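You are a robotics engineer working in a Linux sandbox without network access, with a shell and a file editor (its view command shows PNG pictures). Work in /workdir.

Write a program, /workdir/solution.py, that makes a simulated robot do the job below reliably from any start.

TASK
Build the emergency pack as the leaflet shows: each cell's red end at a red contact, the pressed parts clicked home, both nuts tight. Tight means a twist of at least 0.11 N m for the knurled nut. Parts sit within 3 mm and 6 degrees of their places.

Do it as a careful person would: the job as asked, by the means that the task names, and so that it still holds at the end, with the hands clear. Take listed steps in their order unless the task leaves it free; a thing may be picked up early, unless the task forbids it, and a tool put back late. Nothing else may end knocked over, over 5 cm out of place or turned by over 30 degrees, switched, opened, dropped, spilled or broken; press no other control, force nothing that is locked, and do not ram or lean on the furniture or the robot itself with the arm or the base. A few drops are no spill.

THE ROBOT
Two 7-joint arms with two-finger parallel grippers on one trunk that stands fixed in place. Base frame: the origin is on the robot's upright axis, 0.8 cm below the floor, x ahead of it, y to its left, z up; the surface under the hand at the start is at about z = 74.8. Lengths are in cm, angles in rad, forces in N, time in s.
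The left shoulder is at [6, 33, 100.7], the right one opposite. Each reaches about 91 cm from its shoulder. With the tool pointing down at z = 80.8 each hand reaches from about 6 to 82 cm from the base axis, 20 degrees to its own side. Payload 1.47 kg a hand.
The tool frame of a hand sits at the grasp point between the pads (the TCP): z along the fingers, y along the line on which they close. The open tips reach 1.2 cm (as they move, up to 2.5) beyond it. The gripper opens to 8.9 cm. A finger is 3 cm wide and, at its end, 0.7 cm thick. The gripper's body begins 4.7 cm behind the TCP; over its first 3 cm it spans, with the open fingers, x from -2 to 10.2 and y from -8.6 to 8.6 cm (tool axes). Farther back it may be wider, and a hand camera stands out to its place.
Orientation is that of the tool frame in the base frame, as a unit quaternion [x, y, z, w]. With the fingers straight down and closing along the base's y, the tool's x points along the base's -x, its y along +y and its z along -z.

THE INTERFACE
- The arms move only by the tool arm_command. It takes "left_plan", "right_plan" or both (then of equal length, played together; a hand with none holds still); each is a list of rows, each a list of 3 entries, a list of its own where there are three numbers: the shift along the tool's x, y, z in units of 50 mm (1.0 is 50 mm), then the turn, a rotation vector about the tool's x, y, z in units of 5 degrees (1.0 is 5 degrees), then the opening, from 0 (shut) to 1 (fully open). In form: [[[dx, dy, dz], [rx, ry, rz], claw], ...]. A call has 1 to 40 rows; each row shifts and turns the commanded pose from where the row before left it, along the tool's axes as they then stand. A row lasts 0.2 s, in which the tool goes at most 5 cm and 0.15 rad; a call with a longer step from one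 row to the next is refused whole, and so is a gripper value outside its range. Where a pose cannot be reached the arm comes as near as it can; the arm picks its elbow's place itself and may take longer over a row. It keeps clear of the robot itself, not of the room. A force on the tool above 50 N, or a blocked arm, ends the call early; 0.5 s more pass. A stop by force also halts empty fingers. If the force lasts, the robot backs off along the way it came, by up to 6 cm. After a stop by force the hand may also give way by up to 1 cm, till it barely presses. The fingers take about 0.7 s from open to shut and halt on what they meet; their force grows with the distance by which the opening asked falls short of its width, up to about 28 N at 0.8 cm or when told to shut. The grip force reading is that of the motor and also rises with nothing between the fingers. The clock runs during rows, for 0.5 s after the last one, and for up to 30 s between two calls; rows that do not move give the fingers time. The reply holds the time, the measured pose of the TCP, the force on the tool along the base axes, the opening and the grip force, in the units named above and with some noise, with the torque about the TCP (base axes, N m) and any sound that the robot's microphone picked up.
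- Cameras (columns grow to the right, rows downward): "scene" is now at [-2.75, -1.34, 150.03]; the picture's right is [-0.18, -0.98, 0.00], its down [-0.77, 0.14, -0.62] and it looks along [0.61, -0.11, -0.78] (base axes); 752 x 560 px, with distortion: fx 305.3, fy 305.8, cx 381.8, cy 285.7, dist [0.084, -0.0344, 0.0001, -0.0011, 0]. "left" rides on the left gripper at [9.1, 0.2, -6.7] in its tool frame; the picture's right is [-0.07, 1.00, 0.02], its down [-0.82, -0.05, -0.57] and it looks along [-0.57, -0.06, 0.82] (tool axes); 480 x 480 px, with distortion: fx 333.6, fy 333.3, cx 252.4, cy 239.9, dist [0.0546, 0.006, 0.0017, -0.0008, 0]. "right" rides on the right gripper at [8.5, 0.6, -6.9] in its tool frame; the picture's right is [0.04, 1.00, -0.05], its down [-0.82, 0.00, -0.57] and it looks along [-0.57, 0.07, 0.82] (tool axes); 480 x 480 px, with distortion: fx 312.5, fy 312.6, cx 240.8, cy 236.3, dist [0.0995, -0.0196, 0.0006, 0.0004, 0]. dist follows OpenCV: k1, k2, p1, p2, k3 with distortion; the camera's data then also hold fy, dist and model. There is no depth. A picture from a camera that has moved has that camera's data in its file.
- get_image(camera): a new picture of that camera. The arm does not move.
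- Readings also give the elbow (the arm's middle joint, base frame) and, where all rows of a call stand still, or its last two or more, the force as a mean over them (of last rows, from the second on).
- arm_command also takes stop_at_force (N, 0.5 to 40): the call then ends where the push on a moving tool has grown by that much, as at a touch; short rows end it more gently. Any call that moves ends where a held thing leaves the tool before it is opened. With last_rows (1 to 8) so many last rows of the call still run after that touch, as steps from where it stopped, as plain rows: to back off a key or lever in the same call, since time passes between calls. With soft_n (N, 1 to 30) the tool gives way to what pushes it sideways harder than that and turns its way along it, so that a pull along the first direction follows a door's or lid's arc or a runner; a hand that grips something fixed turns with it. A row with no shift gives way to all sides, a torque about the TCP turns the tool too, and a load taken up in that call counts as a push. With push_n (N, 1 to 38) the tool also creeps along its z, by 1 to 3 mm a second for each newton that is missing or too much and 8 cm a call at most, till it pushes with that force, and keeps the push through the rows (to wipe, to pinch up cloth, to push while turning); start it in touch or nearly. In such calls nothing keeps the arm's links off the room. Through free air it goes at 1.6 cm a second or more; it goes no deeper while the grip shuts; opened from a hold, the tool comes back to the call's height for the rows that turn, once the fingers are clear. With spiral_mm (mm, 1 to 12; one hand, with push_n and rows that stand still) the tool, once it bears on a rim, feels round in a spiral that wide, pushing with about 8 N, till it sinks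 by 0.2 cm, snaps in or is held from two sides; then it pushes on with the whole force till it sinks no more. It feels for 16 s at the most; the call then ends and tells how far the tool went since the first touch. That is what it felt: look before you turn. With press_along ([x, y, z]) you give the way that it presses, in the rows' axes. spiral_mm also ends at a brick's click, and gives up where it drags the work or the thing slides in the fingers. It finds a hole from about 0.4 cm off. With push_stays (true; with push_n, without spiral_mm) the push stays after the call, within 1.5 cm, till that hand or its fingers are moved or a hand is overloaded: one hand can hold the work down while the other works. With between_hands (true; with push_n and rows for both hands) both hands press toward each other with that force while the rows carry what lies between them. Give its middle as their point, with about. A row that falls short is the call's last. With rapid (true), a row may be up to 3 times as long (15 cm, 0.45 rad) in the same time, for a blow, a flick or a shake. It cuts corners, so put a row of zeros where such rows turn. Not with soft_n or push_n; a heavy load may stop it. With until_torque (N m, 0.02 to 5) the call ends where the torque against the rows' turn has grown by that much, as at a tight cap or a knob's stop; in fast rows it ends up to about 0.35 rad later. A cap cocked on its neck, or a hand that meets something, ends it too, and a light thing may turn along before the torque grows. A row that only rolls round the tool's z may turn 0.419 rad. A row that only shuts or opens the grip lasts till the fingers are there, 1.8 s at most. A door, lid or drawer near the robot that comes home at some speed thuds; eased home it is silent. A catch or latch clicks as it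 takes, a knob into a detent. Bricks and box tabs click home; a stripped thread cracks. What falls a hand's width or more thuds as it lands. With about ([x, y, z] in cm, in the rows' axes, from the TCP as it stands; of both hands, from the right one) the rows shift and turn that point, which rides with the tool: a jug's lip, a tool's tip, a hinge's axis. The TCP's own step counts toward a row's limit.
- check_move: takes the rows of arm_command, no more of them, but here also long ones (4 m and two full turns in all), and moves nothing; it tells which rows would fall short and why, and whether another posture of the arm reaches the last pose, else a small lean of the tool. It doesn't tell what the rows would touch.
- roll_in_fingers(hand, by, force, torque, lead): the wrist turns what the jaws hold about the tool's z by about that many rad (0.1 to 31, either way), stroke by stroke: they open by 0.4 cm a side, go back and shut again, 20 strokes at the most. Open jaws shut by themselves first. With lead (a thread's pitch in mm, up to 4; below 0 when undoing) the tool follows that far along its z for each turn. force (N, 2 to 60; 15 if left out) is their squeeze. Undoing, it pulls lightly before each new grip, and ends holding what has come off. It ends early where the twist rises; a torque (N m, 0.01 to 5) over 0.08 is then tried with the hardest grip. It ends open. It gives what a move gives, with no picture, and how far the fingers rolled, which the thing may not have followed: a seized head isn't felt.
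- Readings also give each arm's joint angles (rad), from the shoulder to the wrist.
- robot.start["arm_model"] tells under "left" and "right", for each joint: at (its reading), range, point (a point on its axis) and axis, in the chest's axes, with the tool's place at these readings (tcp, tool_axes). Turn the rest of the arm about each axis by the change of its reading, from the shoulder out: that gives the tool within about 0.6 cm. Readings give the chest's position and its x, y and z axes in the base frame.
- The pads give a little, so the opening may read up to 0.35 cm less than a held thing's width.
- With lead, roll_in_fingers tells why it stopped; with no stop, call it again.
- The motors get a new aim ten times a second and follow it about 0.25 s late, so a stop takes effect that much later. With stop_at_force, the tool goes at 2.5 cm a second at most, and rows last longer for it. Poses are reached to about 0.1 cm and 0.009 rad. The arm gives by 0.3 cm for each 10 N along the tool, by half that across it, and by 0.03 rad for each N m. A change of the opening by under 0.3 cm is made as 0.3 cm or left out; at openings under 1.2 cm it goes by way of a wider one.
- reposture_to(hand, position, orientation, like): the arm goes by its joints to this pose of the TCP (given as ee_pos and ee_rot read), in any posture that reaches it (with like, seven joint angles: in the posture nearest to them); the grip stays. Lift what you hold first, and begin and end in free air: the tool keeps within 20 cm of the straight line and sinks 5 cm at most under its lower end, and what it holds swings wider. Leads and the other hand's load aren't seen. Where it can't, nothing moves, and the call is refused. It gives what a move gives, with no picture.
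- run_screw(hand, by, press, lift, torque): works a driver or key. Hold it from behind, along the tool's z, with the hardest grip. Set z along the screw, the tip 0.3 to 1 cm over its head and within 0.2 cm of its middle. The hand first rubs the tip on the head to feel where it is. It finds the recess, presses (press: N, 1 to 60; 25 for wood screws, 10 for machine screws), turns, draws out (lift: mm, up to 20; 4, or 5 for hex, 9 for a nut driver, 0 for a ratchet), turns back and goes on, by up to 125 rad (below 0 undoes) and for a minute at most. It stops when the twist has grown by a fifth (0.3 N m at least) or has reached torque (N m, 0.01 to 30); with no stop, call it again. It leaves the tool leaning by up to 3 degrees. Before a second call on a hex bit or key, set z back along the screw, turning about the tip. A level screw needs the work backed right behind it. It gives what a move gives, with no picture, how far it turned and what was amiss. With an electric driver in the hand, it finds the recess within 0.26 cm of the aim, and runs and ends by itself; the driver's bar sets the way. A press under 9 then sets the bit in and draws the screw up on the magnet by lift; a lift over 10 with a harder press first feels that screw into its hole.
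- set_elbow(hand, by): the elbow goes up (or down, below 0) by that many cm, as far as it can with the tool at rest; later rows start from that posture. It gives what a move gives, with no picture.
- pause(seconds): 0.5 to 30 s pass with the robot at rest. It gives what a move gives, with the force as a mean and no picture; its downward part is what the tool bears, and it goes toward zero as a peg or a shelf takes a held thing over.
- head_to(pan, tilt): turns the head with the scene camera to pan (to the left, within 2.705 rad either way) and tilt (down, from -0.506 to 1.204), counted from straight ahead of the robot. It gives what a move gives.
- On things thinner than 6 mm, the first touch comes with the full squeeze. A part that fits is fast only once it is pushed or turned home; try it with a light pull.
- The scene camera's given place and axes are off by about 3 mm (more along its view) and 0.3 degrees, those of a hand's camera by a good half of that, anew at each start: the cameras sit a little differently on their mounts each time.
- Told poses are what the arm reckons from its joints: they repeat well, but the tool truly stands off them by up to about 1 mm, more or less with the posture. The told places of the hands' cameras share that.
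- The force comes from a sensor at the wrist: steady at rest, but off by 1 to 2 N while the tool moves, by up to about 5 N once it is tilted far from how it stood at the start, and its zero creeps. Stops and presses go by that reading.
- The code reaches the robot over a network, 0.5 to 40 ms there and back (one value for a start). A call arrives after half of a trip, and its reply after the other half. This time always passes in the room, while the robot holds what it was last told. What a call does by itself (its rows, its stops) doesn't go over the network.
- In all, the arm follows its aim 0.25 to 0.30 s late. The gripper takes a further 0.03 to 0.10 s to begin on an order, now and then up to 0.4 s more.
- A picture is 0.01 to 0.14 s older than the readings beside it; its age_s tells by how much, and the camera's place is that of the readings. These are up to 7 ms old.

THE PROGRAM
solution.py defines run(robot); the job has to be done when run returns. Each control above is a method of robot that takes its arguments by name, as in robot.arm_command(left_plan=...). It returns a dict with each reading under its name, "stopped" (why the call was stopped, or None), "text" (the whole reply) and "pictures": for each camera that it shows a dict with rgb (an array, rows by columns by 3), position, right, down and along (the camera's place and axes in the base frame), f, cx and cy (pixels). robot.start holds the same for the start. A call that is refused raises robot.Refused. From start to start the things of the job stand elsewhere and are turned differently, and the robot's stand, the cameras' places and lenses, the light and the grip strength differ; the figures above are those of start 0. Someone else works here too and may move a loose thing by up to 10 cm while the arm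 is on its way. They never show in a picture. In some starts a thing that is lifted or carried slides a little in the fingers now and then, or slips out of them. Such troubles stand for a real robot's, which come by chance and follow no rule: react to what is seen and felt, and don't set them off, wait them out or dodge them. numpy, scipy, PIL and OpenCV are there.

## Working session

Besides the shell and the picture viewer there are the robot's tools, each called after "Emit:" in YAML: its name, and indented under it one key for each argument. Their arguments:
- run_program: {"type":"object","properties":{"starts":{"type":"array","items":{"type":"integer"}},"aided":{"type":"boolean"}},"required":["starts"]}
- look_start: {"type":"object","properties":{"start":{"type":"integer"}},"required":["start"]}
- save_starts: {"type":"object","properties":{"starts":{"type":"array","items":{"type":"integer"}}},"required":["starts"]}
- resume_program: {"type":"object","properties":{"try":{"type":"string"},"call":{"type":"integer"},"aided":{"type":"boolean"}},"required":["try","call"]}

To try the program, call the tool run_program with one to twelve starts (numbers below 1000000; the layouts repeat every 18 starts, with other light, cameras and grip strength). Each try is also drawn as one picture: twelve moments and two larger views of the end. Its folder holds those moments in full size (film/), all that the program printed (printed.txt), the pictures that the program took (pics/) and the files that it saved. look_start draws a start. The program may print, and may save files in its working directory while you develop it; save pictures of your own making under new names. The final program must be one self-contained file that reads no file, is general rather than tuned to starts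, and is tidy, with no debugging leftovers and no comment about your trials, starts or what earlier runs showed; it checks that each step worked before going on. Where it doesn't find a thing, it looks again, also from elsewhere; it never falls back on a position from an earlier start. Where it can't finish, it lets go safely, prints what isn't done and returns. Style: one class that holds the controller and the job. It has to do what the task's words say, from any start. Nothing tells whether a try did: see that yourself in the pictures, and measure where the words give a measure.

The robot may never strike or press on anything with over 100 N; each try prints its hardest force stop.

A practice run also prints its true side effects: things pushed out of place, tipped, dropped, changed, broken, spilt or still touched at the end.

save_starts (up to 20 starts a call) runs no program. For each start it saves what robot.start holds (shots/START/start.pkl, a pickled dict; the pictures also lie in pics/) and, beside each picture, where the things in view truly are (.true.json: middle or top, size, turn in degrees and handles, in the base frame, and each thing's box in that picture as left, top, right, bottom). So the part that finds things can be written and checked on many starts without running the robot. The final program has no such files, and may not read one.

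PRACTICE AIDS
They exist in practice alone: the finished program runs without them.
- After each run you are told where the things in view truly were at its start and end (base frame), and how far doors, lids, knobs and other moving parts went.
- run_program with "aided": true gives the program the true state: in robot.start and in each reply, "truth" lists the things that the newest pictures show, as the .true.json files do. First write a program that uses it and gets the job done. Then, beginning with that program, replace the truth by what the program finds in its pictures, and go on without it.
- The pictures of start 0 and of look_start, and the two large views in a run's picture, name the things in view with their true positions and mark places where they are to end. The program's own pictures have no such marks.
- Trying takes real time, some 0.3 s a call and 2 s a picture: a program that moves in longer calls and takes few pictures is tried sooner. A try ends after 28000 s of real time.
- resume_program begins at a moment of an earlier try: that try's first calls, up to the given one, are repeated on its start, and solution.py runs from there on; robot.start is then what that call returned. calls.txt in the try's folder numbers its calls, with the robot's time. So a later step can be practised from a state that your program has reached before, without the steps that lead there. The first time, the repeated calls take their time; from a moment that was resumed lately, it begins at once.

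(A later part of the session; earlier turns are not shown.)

View /workdir/v/a.png

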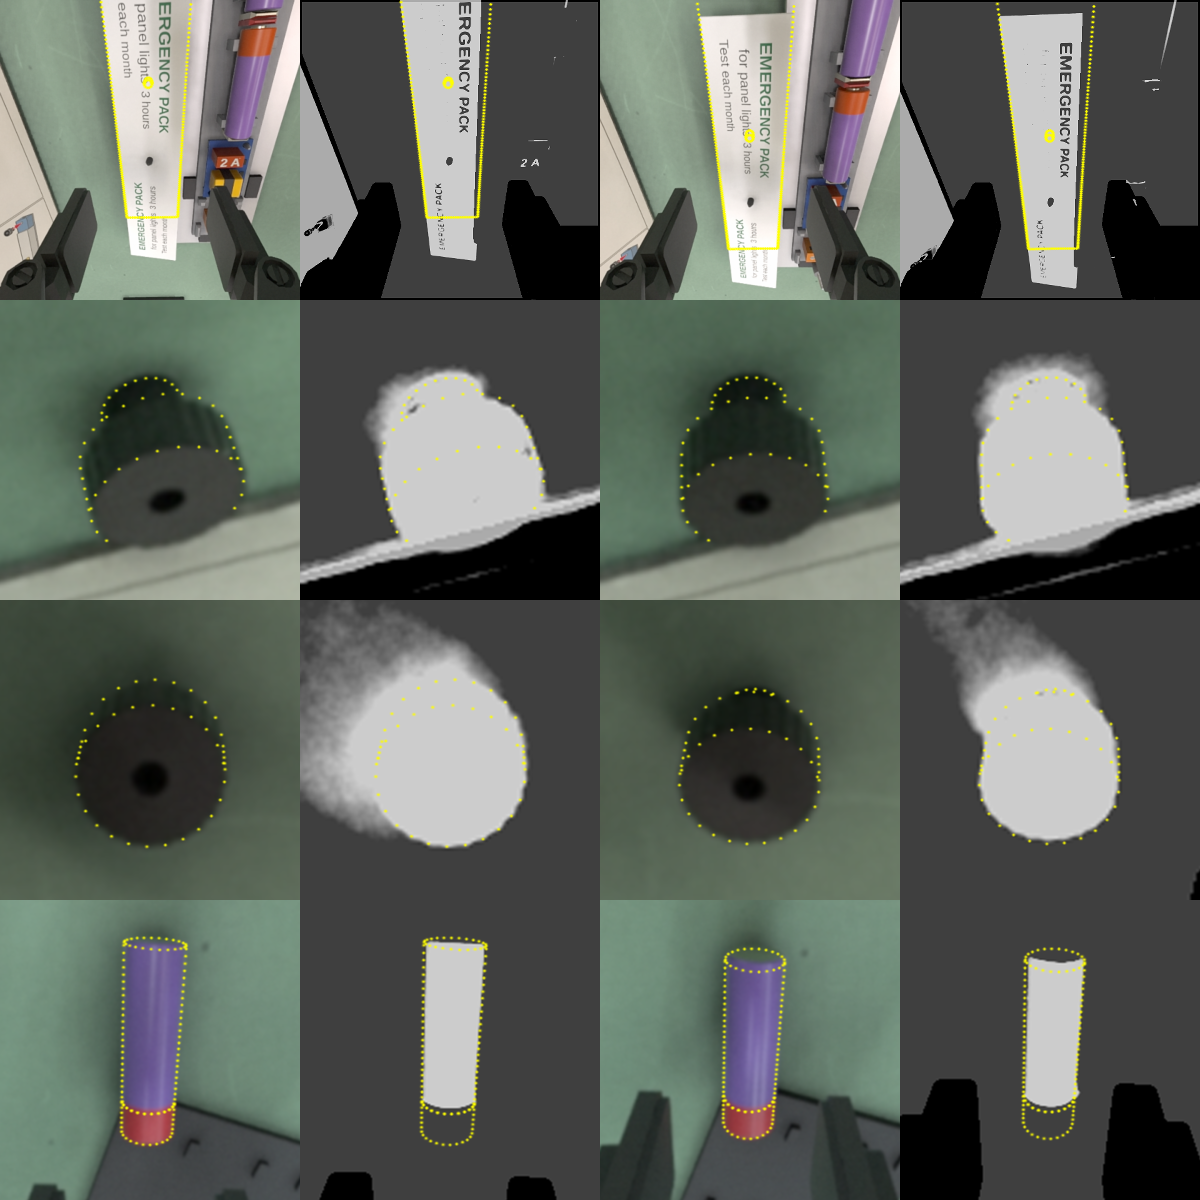

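```bash
cd /workdir && cat mk.sh && wc -l src/*.py && cat src/a_head.py
```

```text
#!/bin/bash
cd /workdir; cat src/[a-z]_*.py > solution.py
for h in "$@"; do cat dev/$h.py >> solution.py; done
python3 -c "import ast;ast.parse(open('solution.py').read())" && wc -l solution.py
  313 src/a_head.py
  201 src/b_move.py
  335 src/c_see.py
  148 src/d_plan.py
  331 src/e_job.py
 1328 total
"""Builds the emergency pack in the order of its leaflet.

The hand cameras find each part by matching a model of it to colours and edges. A part is taken from above, felt into
its seat and pressed till it clicks; the nuts are run down to a set twist. A part that lies on its side or out of
straight reach is first stood on a free spot of the table.

Lengths are in cm, forces in N. A pose is a 4 x 4 matrix in the base frame unless it is said otherwise. The frame of a
part lies in the middle of its foot; the x of the chassis points to its green end.
"""
from functools import cache
from itertools import product
from types import SimpleNamespace as Record

import cv2
import numpy as np
from numpy.linalg import inv, norm
from scipy.spatial.transform import Rotation


# ---------------------------------------------------------------------------------------------------------- geometry

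UP = np.array([0.0, 0.0, 1.0])


def frame(position=(0, 0, 0), axes=np.eye(3)):
    pose = np.eye(4)
    pose[:3, :3], pose[:3, 3] = axes, position
    return pose


def rotation(vector):
    return cv2.Rodrigues(np.array(vector, float))[0]


def rotation_vector(axes):
    return Rotation.from_matrix(axes).as_rotvec()


def squared_up(axes):
    """The rotation nearest to axes that were rounded."""
    u, _, v = np.linalg.svd(axes)
    return u @ v


def shift(x=0.0, y=0.0, z=0.0):
    return frame((x, y, z))


def turn(axis, degrees):
    return frame(axes=rotation(np.eye(3)["xyz".index(axis)] * np.radians(degrees)))


def carry(pose, points):
    return np.asarray(points, float) @ pose[:3, :3].T + pose[:3, 3]


def spun(places, yaws):
    """Level poses at these places, turned by these angles (rad)."""
    poses = np.tile(np.eye(4), (len(places), 1, 1))
    poses[:, 0, 0] = poses[:, 1, 1] = np.cos(yaws)
    poses[:, 1, 0], poses[:, 0, 1] = np.sin(yaws), -np.sin(yaws)
    poses[:, :3, 3] = places
    return poses


def angle(a, b):
    """Degrees between two unit vectors."""
    return np.degrees(np.arccos(np.clip(np.dot(a, b), -1, 1)))


def near(a, b, apart, degrees, point=(0, 0, 0)):
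    """Whether two poses agree within a distance, taken at one of their points, and an angle."""
    return (norm(carry(a, point) - carry(b, point)) < apart
            and norm(rotation_vector(a[:3, :3].T @ b[:3, :3])) < np.radians(degrees))


def levelled(pose, pivot):
    """The pose turned about one of its points so that its steepest axis stands upright."""
    steepest = pose[:3, abs(pose[2, :3]).argmax()]
    across = np.cross(steepest * np.sign(steepest[2]), UP)
    axes = rotation(across * np.arcsin(norm(across)) / (norm(across) + 1e-12)) @ pose[:3, :3]
    return frame(carry(pose, pivot), axes) @ frame(-pivot)


def stand(pose, point):
    """The level frame at a point of a pose, turned like its flattest axis."""
    x, y = pose[:2, abs(pose[2, :3]).round(1).argmin()]
    return spun([carry(pose, point)], np.arctan2(y, x))[0]


def above(tool, height):
    """The pose of a tool that has gone up by that much in the plane of its pads."""
    way = UP - tool[:3, 1] * tool[2, 1]
    return frame(way * height / way[2]) @ tool


def lowest(shape, pose):
    return carry(pose, shape.points)[:, 2].min()


def ramp(value, zero, one):
    return np.clip((value - zero) / (one - zero), 0, 1)


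def box(length, width, foot, top, x=0.0, y=0.0):
    """A convex solid, given by the corners of its two end faces."""
    return np.array([[(x + a * length / 2, y + b * width / 2, z) for a, b in ((-1, -1), (1, -1), (1, 1), (-1, 1))]
                     for z in (foot, top)])


def rod(radius, foot, top, x=0.0, y=0.0):
    around = np.linspace(0, 2 * np.pi, 24 if radius > 0.55 else 12, endpoint=False)
    return np.array([[(x + radius * np.cos(a), y + radius * np.sin(a), z) for a in around] for z in (foot, top)])


def wire(solids, spacing):
    """Points along all edges of these solids."""
    ends = [pair for low, high in solids
            for pair in zip([*low, *high, *low], [*np.roll(low, 1, 0), *np.roll(high, 1, 0), *high])]
    return np.concatenate([np.linspace(a, b, int(norm(b - a) / spacing) + 1, endpoint=False) for a, b in ends])


def faces(solid):
    """The outward planes of a solid: its sides, then its two ends."""
    low, high = solid
    end = np.cross(low[1] - low[0], low[2] - low[1])
    normals = np.r_[np.cross(np.roll(low, -1, 0) - low, high - low), [end, end]]
    points = np.r_[low, [low[0], high[0]]]
    normals *= (np.sign(((points - solid.mean((0, 1))) * normals).sum(1)) / norm(normals, axis=1))[:, None]
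    return np.c_[normals, -(normals * points).sum(1)]


def body(solids):
    planes = [faces(solid) for solid in solids]
    return Record(planes=np.concatenate(planes), starts=np.cumsum([0] + [len(p) for p in planes[:-1]]))


def distance(solids, points):
    """How far each point is outside a body, at least."""
    return np.maximum.reduceat(points @ solids.planes[:, :3].T + solids.planes[:, 3], solids.starts, axis=1).min(1)


def hidden(solids, points, eye):
    """Which points a body hides from the eye."""
    near = points @ solids.planes[:, :3].T + solids.planes[:, 3] + 0.005
    far = solids.planes[:, :3] @ eye + solids.planes[:, 3] + 0.005
    crossing = near / (near - far + 1e-12)
    enters = np.maximum.reduceat(np.where(near > 0, np.where(far > 0, 2, crossing), 0), solids.starts, axis=1)
    leaves = np.minimum.reduceat(np.where((near <= 0) & (far > 0), crossing, 1), solids.starts, axis=1)
    return (enters < leaves).any(1)


def model(pieces, spacing=0.2):
    """Samples along the edges of coloured solids, each with the normals of the two faces that meet there."""
    rows = []
    for colour, solid in pieces:
        (low, high), normals = solid, faces(solid)[:, :3]
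        n = len(low)
        margin = np.clip(np.median(np.ptp(solid, axis=(0, 1))) / 5, 0.25, 1.5)
        channel = COLOURS.index(colour) if colour else -1
        for i, j in zip(range(n), np.roll(range(n), -1)):
            for a, b, other in ((low[i], low[j], n), (high[i], high[j], n + 1), (low[j], high[j], j)):
                count = max(1, int(norm(b - a) / spacing))
                rows += [np.r_[a + (b - a) * (k + 0.5) / count, (b - a) / count, normals[i], normals[other],
                               n < 8 or other >= n, channel, margin] for k in range(count)]
    rows = np.random.default_rng(0).permutation(rows)
    channel = rows[:, 13].astype(int)
    return Record(pieces=pieces, body=body([solid for _, solid in pieces]), points=rows[:, :3], steps=rows[:, 3:6],
                  normals=(rows[:, 6:9], rows[:, 9:12]), sharp=rows[:, 12] > 0, channel=channel, margin=rows[:, 14],
                  middle=rows[:, :3].mean(0), length=np.ptp(rows[:, :3], axis=0).max(),
                  few=np.concatenate([np.flatnonzero(channel == c)[:200] for c in range(len(COLOURS))]))


# ---------------------------------------------------------------------------------------------------------- the pack

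HUES = {"red": (3.5, 11), "orange": (22.5, 11), "yellow": (48, 9), "green": (130, 17), "blue": (224, 13),
        "purple": (263, 13)}                    # middle and usual spread, degrees
COLOURS = [*HUES, "white", "black"]
KINDRED = {"red": ("red", "orange"), "orange": ("red", "orange", "yellow"), "yellow": ("orange", "yellow"),
           "green": ("green",), "blue": ("blue", "purple"), "purple": ("blue", "purple"), "white": ("white",),
           "black": ("white", "black"), None: ("white", "black")}    # what each colour may be taken for
TABLE_RGB = np.array([110.0, 140.0, 120.0], np.float32)
FOUND, SURE = 0.4, 0.58                         # the scores that a match needs from afar and from close by
FIRM_PUSH = 40                                  # the most that a part gets to make it click
JIG_HEIGHT = 0.6
UPRIGHT, ON_SIDE, ON_END, ON_HEAD = np.eye(4), turn("y", 90), turn("x", 90), turn("x", 180)


def looks(pieces, spacing=0.2, repeats=360, marks=(), rests=(UPRIGHT,), plain=None):
    """What a kind of thing looks like.

    pieces: its coloured solids, the main one first. repeats: the turn after which it looks the same, 0 if round.
    marks: spots on its faces as (middle, normal, radius, how much paler as a log ratio). rests: the ways it can lie.
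    plain: a point at which the main colour shows, if the middle of the main solid will not do.
    """
    return Record(model=model(pieces, spacing), repeats=repeats, marks=marks, rests=rests,
                  plain=pieces[0][1].mean((0, 1)) if plain is None else np.array(plain))


def part(pieces, hold, size, tip, lead, seated=0.42, push=FIRM_PUSH, **appearance):
    """The looks of a kind of part and how it is handled.

    hold, size: the middle and the size of what the fingers take. tip: the height of the finger tips over its foot.
    lead: how high over its seat it is still free. seated: how high over it, at most, once it has found its way in.
    """
    return Record(**vars(looks(pieces, **appearance)), hold=np.array(hold, float), size=np.array(size), tip=tip,
                  lead=lead, seated=seated, push=push)


def terminal(colour, length, poles):
    screws, sockets = [((0, y, 1.5), UP, 0.29, 0.25) for y in poles], [((0, y, 0), -UP, 0.17, -0.3) for y in poles]
    windows = [((0.65 * side, y, 0.95), (side, 0, 0), 0.23, -0.4) for y in poles for side in (-1, 1)]
    return part([(colour, box(1.28, length - 0.02, 0, 1.47))], (0, 0, 0.75), (1.3, length, 1.5), tip=0.6, lead=1.2,
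                repeats=180, marks=screws + sockets + windows, rests=(UPRIGHT, ON_SIDE, ON_END, ON_HEAD))


def lying(solid):
    return solid[..., [2, 0, 1]]


CHASSIS = [("white", box(35.7, 7.85, -0.6, 0)), (None, box(32.2, 4.6, 0, 0.5)),
           ("orange", box(1.3, 2.7, 0.5, 0.8, -12.8)), ("green", box(1.3, 1.9, 0.5, 0.8, 12.8)),
           *[("black", box(2.5, 1.2, 0, 0.4, x, y)) for x in (-9.75, 9.75) for y in (-2.9, 2.9)],
           *[("black", box(1.2, 3, 0, 0.4, x)) for x in (-16.7, 16.7)],
           *[(None, rod(*stud, x)) for stud in ((0.5, 0.5, 2.6), (0.24, 2.6, 4)) for x in (-14.9, 14.9)],
           *[(None, box(0.8, 3.4, 0.5, 0.8, x)) for x in (-9.8, -5)],
           *[(None, box(0.2, 1.4, 0.5, 2.4, x)) for x in (-3.8, 3.4)],
           *[(None, box(0.6, 0.3, 0.5, 1.8, x, y)) for x in (-2.8, 2, 4.4, 9.2) for y in (-1.08, 1.08)],
           *[(None, box(0.6, 1.86, 0.5, 0.8, x)) for x in (-2.8, 2, 4.4, 9.2)],
           *[("red", box(0.2, 1.4, 0.5, 2.4, x)) for x in (3, 10.2)]]

KINDS = {
    "chassis": looks(CHASSIS, 0.3),
    "leaflet": looks([("white", np.array([[(x, 0, 0), (x, 15, 26), (x, 15, 25), (x, 0.5, 0)] for x in (-21, 21)]))],
                     1, plain=(0, 1.5, 2.6)),
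    "tray": looks([("black", box(9, 8, 0, 0.4))], 0.4, repeats=180),
    "hood": part([("white", box(23.2, 4.57, 0, 3)), (None, rod(0.23, 3, 3.7))], (0, 0, 1.5), (23.2, 4.6, 3), tip=1.3,
                 repeats=180, lead=2.8, seated=0.45, marks=[((0, 0, 3.3), UP, 0.3, -0.25)]),
    "cover": part([("blue", box(4.35, 4.54, 0, 2.38)), (None, box(4, 4.2, -0.01, 0))], (0, 0, 1.2), (4.4, 4.6, 2.4),
                  tip=0.9, repeats=360, lead=3.4, push=6,
                  marks=[((1, 0, 2.4), UP, 0.33, -1.0), ((2.2, 0, 1.1), (1, 0, 0), 0.5, -0.4)],
                  rests=(UPRIGHT, ON_SIDE, inv(ON_SIDE), ON_END, inv(ON_END), ON_HEAD)),
    "board": part([("blue", box(5.8, 3.4, 0, 0.16)), ("yellow", box(1.87, 2.17, 0.16, 1.62, -0.75, 0.2)),
                   (None, rod(0.3, 0.16, 0.88, -2.4, 1))], (-0.3, 0.2, 1), (1.95, 2.2, 1.3), tip=0.5, repeats=360,
                  lead=1.3, seated=0.48, rests=(UPRIGHT, ON_END, inv(ON_END), ON_HEAD), plain=(1.7, -0.4, 0.1)),
    "cell": part([("purple", lying(rod(0.9, -3.25, 1.9, 0, 0.9))), ("red", lying(rod(0.9, 1.9, 3.1, 0, 0.9)))],
                 (0, 0, 0.9), (6.5, 1.8, 1.8), tip=0.3, repeats=360, lead=2, seated=1.2),
    "mains terminal": terminal("orange", 2.7, (-0.8, 0, 0.8)),
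    "lamp terminal": terminal("green", 1.9, (-0.4, 0.4)),
    "fuse": part([("red", box(0.97, 1.98, 0, 1.47))], (0.04, 0, 0.75), (1, 2, 1.5), tip=0.7, repeats=180, lead=1.9,
                 marks=[mark for y in (-0.46, 0.46) for mark in (((0, y, 1.5), UP, 0.3, 0.25), ((0, y, 0), -UP, 0.17, -0.2))],
                 rests=(UPRIGHT, ON_SIDE, ON_END, ON_HEAD)),
    "button": part([("yellow", rod(0.78, 0, 1.17))], (0, 0, 0.6), (1.6, 1.6, 1.2), tip=0.3, repeats=0, lead=1.3,
                   marks=[((0, 0, 0), -UP, 0.25, -0.3)], rests=(UPRIGHT, ON_SIDE, ON_HEAD)),
    "nut": part([("black", rod(1.13, 1, 2.17)), (None, rod(0.63, 0, 1))], (0, 0, 1.6), (2.2, 2.2, 1.2), tip=0.95,
                repeats=0, lead=1.7, seated=0.75, push=0, marks=[((0, 0, 2.2), UP, 0.26, -0.25), ((0, 0, 0), -UP, 0.26, -0.25)],
                rests=(UPRIGHT, ON_SIDE, turn("y", 68), ON_HEAD)),
}
SEARCH_ORDER = ["hood", "cover", "board", "cell", "mains terminal", "fuse", "button", "lamp terminal", "nut"]

# The leaflet's steps: each part with its seat in the frame of the chassis.
STEPS = [("board", shift(-7.4, 0, 0.8)), ("fuse", shift(-5.6, 0.4, 0.96)),
         ("cell", shift(-0.42, 0, 0.92)), ("cell", shift(6.78, 0, 0.92)),
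         ("mains terminal", shift(-12.8, 0, 0.8)), ("lamp terminal", shift(12.8, 0, 0.8)),
         ("hood", shift(0, 0, 0.5)), ("button", shift(0, 0, 3.5)),
         ("cover", shift(-13.9, 0, 0.5) @ turn("z", 180)), ("cover", shift(13.9, 0, 0.5)),
         ("nut", shift(-14.9, 0, 2.9)), ("nut", shift(14.9, 0, 2.9))]
NUT_TWIST = 0.17                                # N m
NUT_PITCH, NUT_THREAD = 0.8, 4.8                # mm
BENCH = ((-60, 60), (-36, 44))                  # the table round the jig; a wall stands at its right end
WALLS = [box(20, 200, -9, 99, 69), box(200, 20, -9, 99, 0, 54), box(40, 200, -9, 22, -84)]    # the last: the next table
LEAFLET_ROOM = np.array([[(x, -1.2, -1), (x, 15.2, 27.5), (x, 17, 27.5), (x, 21, -1)] for x in (-21.4, 21.4)])
ROUGH_TABLE_HEIGHT = 74.4                       # where the search for the jig begins

# --------------------------------------------------------------------------------------------------------- the robot

HANDS = ("left", "right")
FULL_OPENING = 8.9
DOWN = turn("y", 180)
WRIST, WRIST_OFFSET, ARM_LENGTH = shift(z=-24.7), 7.6, 65.2
HOVER = 5                                       # how high over a grip the hand stops to look
GAPES = (1.8, 0.8)                              # how much wider than a part the fingers come down
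LEANS = (0, 10, -10, 22, -22, 34, -34, 45, -45, 54, -54, 62, -62)    # degrees
TIPPING = 0.8                                   # the share of a quarter turn after which a part falls the rest
AROUND = ((-3, 0), (0, 4), (0, -4), (4, 0))     # where else a second view of a part may be taken from
PROBES = sorted(((0.11 * (i + j / 2), 0.095 * j) for i, j in product(range(-3, 4), repeat=2)), key=norm)[:31]
TUCKED = (-0.1, 0, 2.25, 0, 1)                  # joints 2 to 6 with the hand drawn in and high
PARKED = {"left": shift(30, 35, 132) @ turn("z", 120) @ DOWN, "right": shift(30, -31, 132) @ turn("z", -120) @ DOWN}
SURVEY_LINES = (("right", -30), ("left", 38), ("left", 3))
PALM = [box(6.2, 9, -12, -4.3), box(10.8, 9, -14, -7.4), box(9, 6, -11, -4.3, 6.5)]    # body, its back, the camera


def tip_depth(opening):
    """How far the finger tips reach beyond the TCP."""
    return np.sqrt(5.5 ** 2 - ((opening - 1.9) / 2) ** 2) - 3


def fingers(opening):
    """Pads, ribs and knuckles in the frame of the tool."""
    tip = tip_depth(opening)
    layers = ((3.1, 0.75, 4, 0), (1.9, 1.5, 4, 0.6), (3.2, 2.6, 5, 3), (3.2, 6.1 - 0.18 * opening, 9, 5))
    return [box(width, thickness, tip - back, tip - front, 0, side * (opening + thickness) / 2)
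            for side in (-1, 1) for width, thickness, back, front in layers]


@cache
def hand_points(opening):
    return np.r_[wire(fingers(opening), 0.5), wire(PALM, 1.5)]


class PackBuilder:
    """Sees, plans and moves; a step that goes wrong raises RuntimeError and is taken up anew."""
```

```bash
cd /workdir && cat src/b_move.py
```

```text
    def __init__(self, robot):
        self.robot, self.readings = robot, dict(robot.start)
        self.random = np.random.default_rng(0)
        self.offsets = {hand: np.zeros(3) for hand in HANDS}
        self.arms = {hand: self.make_arm(hand) for hand in HANDS}
        self.table = ROUGH_TABLE_HEIGHT
        self.chassis = self.leaflet = self.tray = None
        self.loose, self.mounted, self.failed = [], [], []
        self.clicks = self.overviews = 0

    def make_arm(self, hand):
        start, told = self.robot.start, self.robot.start["arm_model"][hand]
        chest = frame(start["chest position"], squared_up(np.transpose(start["chest axes"])))
        axes = np.array(told["axis"]) @ chest[:3, :3].T
        return Record(angles=np.array(told["at"]), limits=np.transpose(told["range"]), points=carry(chest, told["point"]),
                      axes=axes / norm(axes, axis=1)[:, None],
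                      tool=chest @ frame(told["tcp"], squared_up(np.transpose(told["tool_axes"]))),
                      camera_mount=inv(self.pose(hand)) @ self.camera_pose(start["pictures"][hand]),
                      camera_error=np.eye(4), gains=None, aim=self.pose(hand), claw=1.0, load=None)

    def pose(self, hand):
        return frame(self.readings[f"{hand}_ee_pos"] + self.offsets[hand],
                     Rotation.from_quat(self.readings[f"{hand}_ee_rot"]).as_matrix())

    def opening(self, hand):
        return self.readings[f"{hand}_gripper_width"]

    def force(self, hand):
        return np.array(self.readings[f"{hand}_wrist_force"])

    def joints(self, hand):
        return np.array(self.readings[f"{hand}_joint angles"])

    # ------------------------------------------------------------------------------------------------ reach and room

    def forward(self, hand, posture):
        """The tool's pose in a posture, and a point on the axis of each joint with its direction."""
        arm, moved, points, axes = self.arms[hand], np.eye(4), [], []
        for point, axis, change in zip(arm.points, arm.axes, posture - arm.angles):
            points.append(carry(moved, point))
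            axes.append(moved[:3, :3] @ axis)
            spin = rotation(axis * change)
            moved = moved @ frame(point - spin @ point, spin)
        return moved @ arm.tool, np.array(points), np.array(axes)

    def outward(self, hand, pose):
        """The level line from the shoulder to a pose."""
        return (pose[:3, 3] - self.arms[hand].points[0]) * [1, 1, 0]

    def posture(self, hand, pose, seed=None):
        """Joint angles that reach a pose with the elbow on top and the wrist bent forward, or None."""
        arm, free = self.arms[hand], [0, 1, 3, 4, 5, 6]
        x, y, z = carry(inv(pose @ WRIST), arm.points[0])
        if not 15 < np.hypot(np.hypot(x, y) - WRIST_OFFSET, z) < ARM_LENGTH:
            return None
        if seed is None:
            x, y, _ = self.outward(hand, pose @ WRIST)
            seed = np.array([np.arctan2(y, x) * arm.axes[0, 2], 0.5, 0, 1.8, 0, 1.3, 0])
            tool, _, axes = self.forward(hand, seed)
            seed[6] = np.arctan2(np.cross(tool[:3, 1], pose[:3, 1]) @ axes[6], tool[:3, 1] @ pose[:3, 1])
        posture = seed.copy()
        for _ in range(50):
            tool, points, axes = self.forward(hand, posture)
            miss = np.r_[pose[:3, 3] - tool[:3, 3], 30 * rotation_vector(pose[:3, :3] @ tool[:3, :3].T)]
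            if norm(miss) < 0.02:
                posture = (posture + np.pi) % (2 * np.pi) - np.pi
                leeway = np.min([posture - arm.limits[0], arm.limits[1] - posture])
                return posture if leeway > 0.17 and posture[5] > 0.1 else None
            effect = np.c_[np.cross(axes, tool[:3, 3] - points), 30 * axes][free]
            step = np.linalg.solve(effect @ effect.T + (0.5 + norm(miss)) * np.eye(6), effect @ miss)
            posture[free] += step * min(1, 0.5 / abs(step).max())
            posture[3] = np.clip(posture[3], 0.5, 2.95)
        return None

    def pack_pieces(self):
        return CHASSIS + [(colour, carry(seat, solid)) for name, seat in self.mounted
                          for colour, solid in KINDS[name].model.pieces]

    def obstacles(self, apart_from=None, floor=-0.25, pack=True):
        """All that is in the way, with the table's top taken as that much higher."""
        things = [thing for thing in (*self.loose, self.tray) if thing and thing is not apart_from]
        solids = [carry(thing.pose, solid) for thing in things for _, solid in KINDS[thing.name].model.pieces]
        solids += [carry(self.chassis, solid) for solid in WALLS + [solid for _, solid in self.pack_pieces() if pack]]
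        solids += [rod(9, -40, 6) + arm.points[0] for arm in self.arms.values()]
        return body([*solids, carry(self.leaflet.pose, LEAFLET_ROOM), box(400, 400, 0, self.table + floor)])

    def clearance(self, hand, posture, points, obstacles):
        """The room left round the arm and round these points of the tool's frame."""
        tool, joints, _ = self.forward(hand, posture)
        links = np.array([joints[3], (joints[3] + joints[5]) / 2, joints[5], carry(tool, (0, 0, -24)), joints[6]])
        return min(distance(obstacles, carry(tool, points)).min(), (distance(obstacles, links) - (10, 7, 7, 6, 5)).min())

    # -------------------------------------------------------------------------------------------------------- moving

    def order(self, hand, aim, control, /, **arguments):
        """Calls a control that takes the hand to its aim; returns why it stopped short, if it did."""
        arm, reply = self.arms[hand], control(**arguments)
        self.readings.update(reply)
        self.clicks += any(line.startswith("heard") and "snap" in line for line in reply["text"].splitlines())
        arm.aim = self.pose(hand) if reply["stopped"] or aim is None else aim
        fallen = "left the tool" in (reply["stopped"] or "")
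        if arm.load and (fallen or self.opening(hand) < 0.6):
            plan, arm.load = arm.load, None
            self.forget(plan.thing)
            if not fallen or KINDS[plan.thing.name].model.length < 3:    # it may be caught behind the pads
                self.rise(hand, 2)
                self.set_down(plan, plan.source, plan.source)
            raise RuntimeError("it slipped out of the fingers")
        return reply["stopped"]

    def forget(self, thing):
        self.loose = [other for other in self.loose if other is not thing]

    def play(self, hand, aim, step, still, **options):
        """Rows along the straight line to the aim, then some that stand still."""
        arm = self.arms[hand]
        way, twist = carry(inv(arm.aim), aim[:3, 3]), rotation_vector(arm.aim[:3, :3].T @ aim[:3, :3])
        count = min(int(max(norm(way) / step, norm(twist) / 0.13)) + 1, 40 - still)
        rows = [[(way @ rotation(twist * k / count) / count / 5).tolist(), (np.degrees(twist) / count / 5).tolist(),
                 arm.claw] for k in range(count)] + [[[0, 0, 0], [0, 0, 0], arm.claw]] * still
        return self.order(hand, aim, self.robot.arm_command, **{f"{hand}_plan": rows}, **options)

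    def glide(self, hand, aim, step=2.0, still=0):
        if stopped := self.play(hand, aim, step, still):
            raise RuntimeError(stopped)

    def feel(self, hand, aim, step=0.1, force=3):
        """Moves gently toward the aim; tells whether something was touched on the way."""
        arm = self.arms[hand]
        way = aim[:3, 3] - arm.aim[:3, 3]
        touched = self.play(hand, aim, step, 0, stop_at_force=force)
        arm.aim = frame(way * ((arm.aim[:3, 3] - aim[:3, 3]) @ way) / (way @ way + 1e-9)) @ aim
        return bool(touched)

    def set_fingers(self, hand, opening):
        self.arms[hand].claw = min(float(opening) / FULL_OPENING, 1.0)
        self.glide(hand, self.arms[hand].aim, still=1)

    def swing(self, hand, posture, stride=1.1):
        """Goes to a posture by legs along the straight way of the joints; a load is carried slowly."""
        here = self.joints(hand)
        slowly = self.arms[hand].load and min(here[5], posture[5]) > 0.45
        count = int(abs(posture - here)[:6].max() / (0.35 if slowly else stride)) + 1
        for leg in np.linspace(here, posture, max(count, int(abs(posture - here)[6] / 2.5) + 1) + 1)[1:]:
            aim = self.forward(hand, leg)[0]
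            if slowly or stride < 0.1:
                self.glide(hand, aim, step=2.5)
                continue
            try:
                if stopped := self.order(hand, aim, self.robot.reposture_to, hand=hand, like=leg.tolist(),
                                         position=(aim[:3, 3] - self.offsets[hand]).tolist(),
                                         orientation=Rotation.from_matrix(aim[:3, :3]).as_quat().tolist()):
                    raise RuntimeError(stopped)
            except self.robot.Refused:
                self.swing(hand, leg, stride / 4)

    def free_air(self, hand):
        """A measure of the room that a posture leaves round the arm and its load, above anything that lies loose."""
        load, points = self.arms[hand].load, hand_points(round(self.opening(hand), 1))[::2]
        if load:
            points = np.r_[points, carry(inv(load.grip), KINDS[load.thing.name].model.points[:200])]
        obstacles = self.obstacles(load and load.thing, floor=3.2)
        return lambda posture: self.clearance(hand, posture, points, obstacles)

    def route(self, hand, goal, heights):
        """Postures for a clear way from above the hand to above the goal, at the lowest of these heights that has one."""
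        room = self.free_air(hand)
        for height, tuck in product(heights, (False, True)):
            ends = []
            for pose, seed in ((self.arms[hand].aim, self.joints(hand)), (goal, self.posture(hand, goal))):
                rise = max(self.table + height - pose[2, 3], 0)
                ends.append(self.posture(hand, frame(rise * (UP - self.outward(hand, pose) / 300)) @ pose, seed))
            if any(end is None for end in ends) or (tuck and not height):
                continue
            stations = [ends[0], *(np.r_[end[0], TUCKED, end[6]] for end in ends if tuck), ends[1]]
            least = min(1.0, room(ends[0]) - 0.05, room(ends[1]) - 0.05)
            if all(room(posture) > least for a, b in zip(stations, stations[1:])
                   for posture in np.linspace(a, b, int(abs(b - a) @ (20, 20, 10, 15, 8, 8, 4)) + 2)):
                return stations
        raise RuntimeError("there is no clear way for the arm")

    def travel(self, hand, goal):
        """Takes one hand to a pose in free air, after the other has made room."""
        other, = set(HANDS) - {hand}
        if goal is not PARKED[hand] and not near(self.arms[other].aim, PARKED[other], 3, 10):
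            self.travel(other, PARKED[other])
        if self.leaflet is None:
            self.swing(hand, self.posture(hand, goal))
        else:
            short = near(self.arms[hand].aim, goal, 9, 20)
            first, *stations = self.route(hand, goal, (0, 11, 15, 21, 29)[not short:])
            if not near(self.arms[hand].aim, self.forward(hand, first)[0], 0.5, 2):
                self.glide(hand, self.forward(hand, first)[0])
            if not (short and near(self.forward(hand, stations[0])[0], goal, 0.5, 2) and abs(stations[0] - first).max() < 0.6):
                for posture in stations:
                    self.swing(hand, posture)
        self.glide(hand, goal, still=2)
        if not near(self.pose(hand), goal, 0.8, 4):
            self.arms[hand].aim = self.pose(hand)
            raise RuntimeError("the arm did not get there")
```

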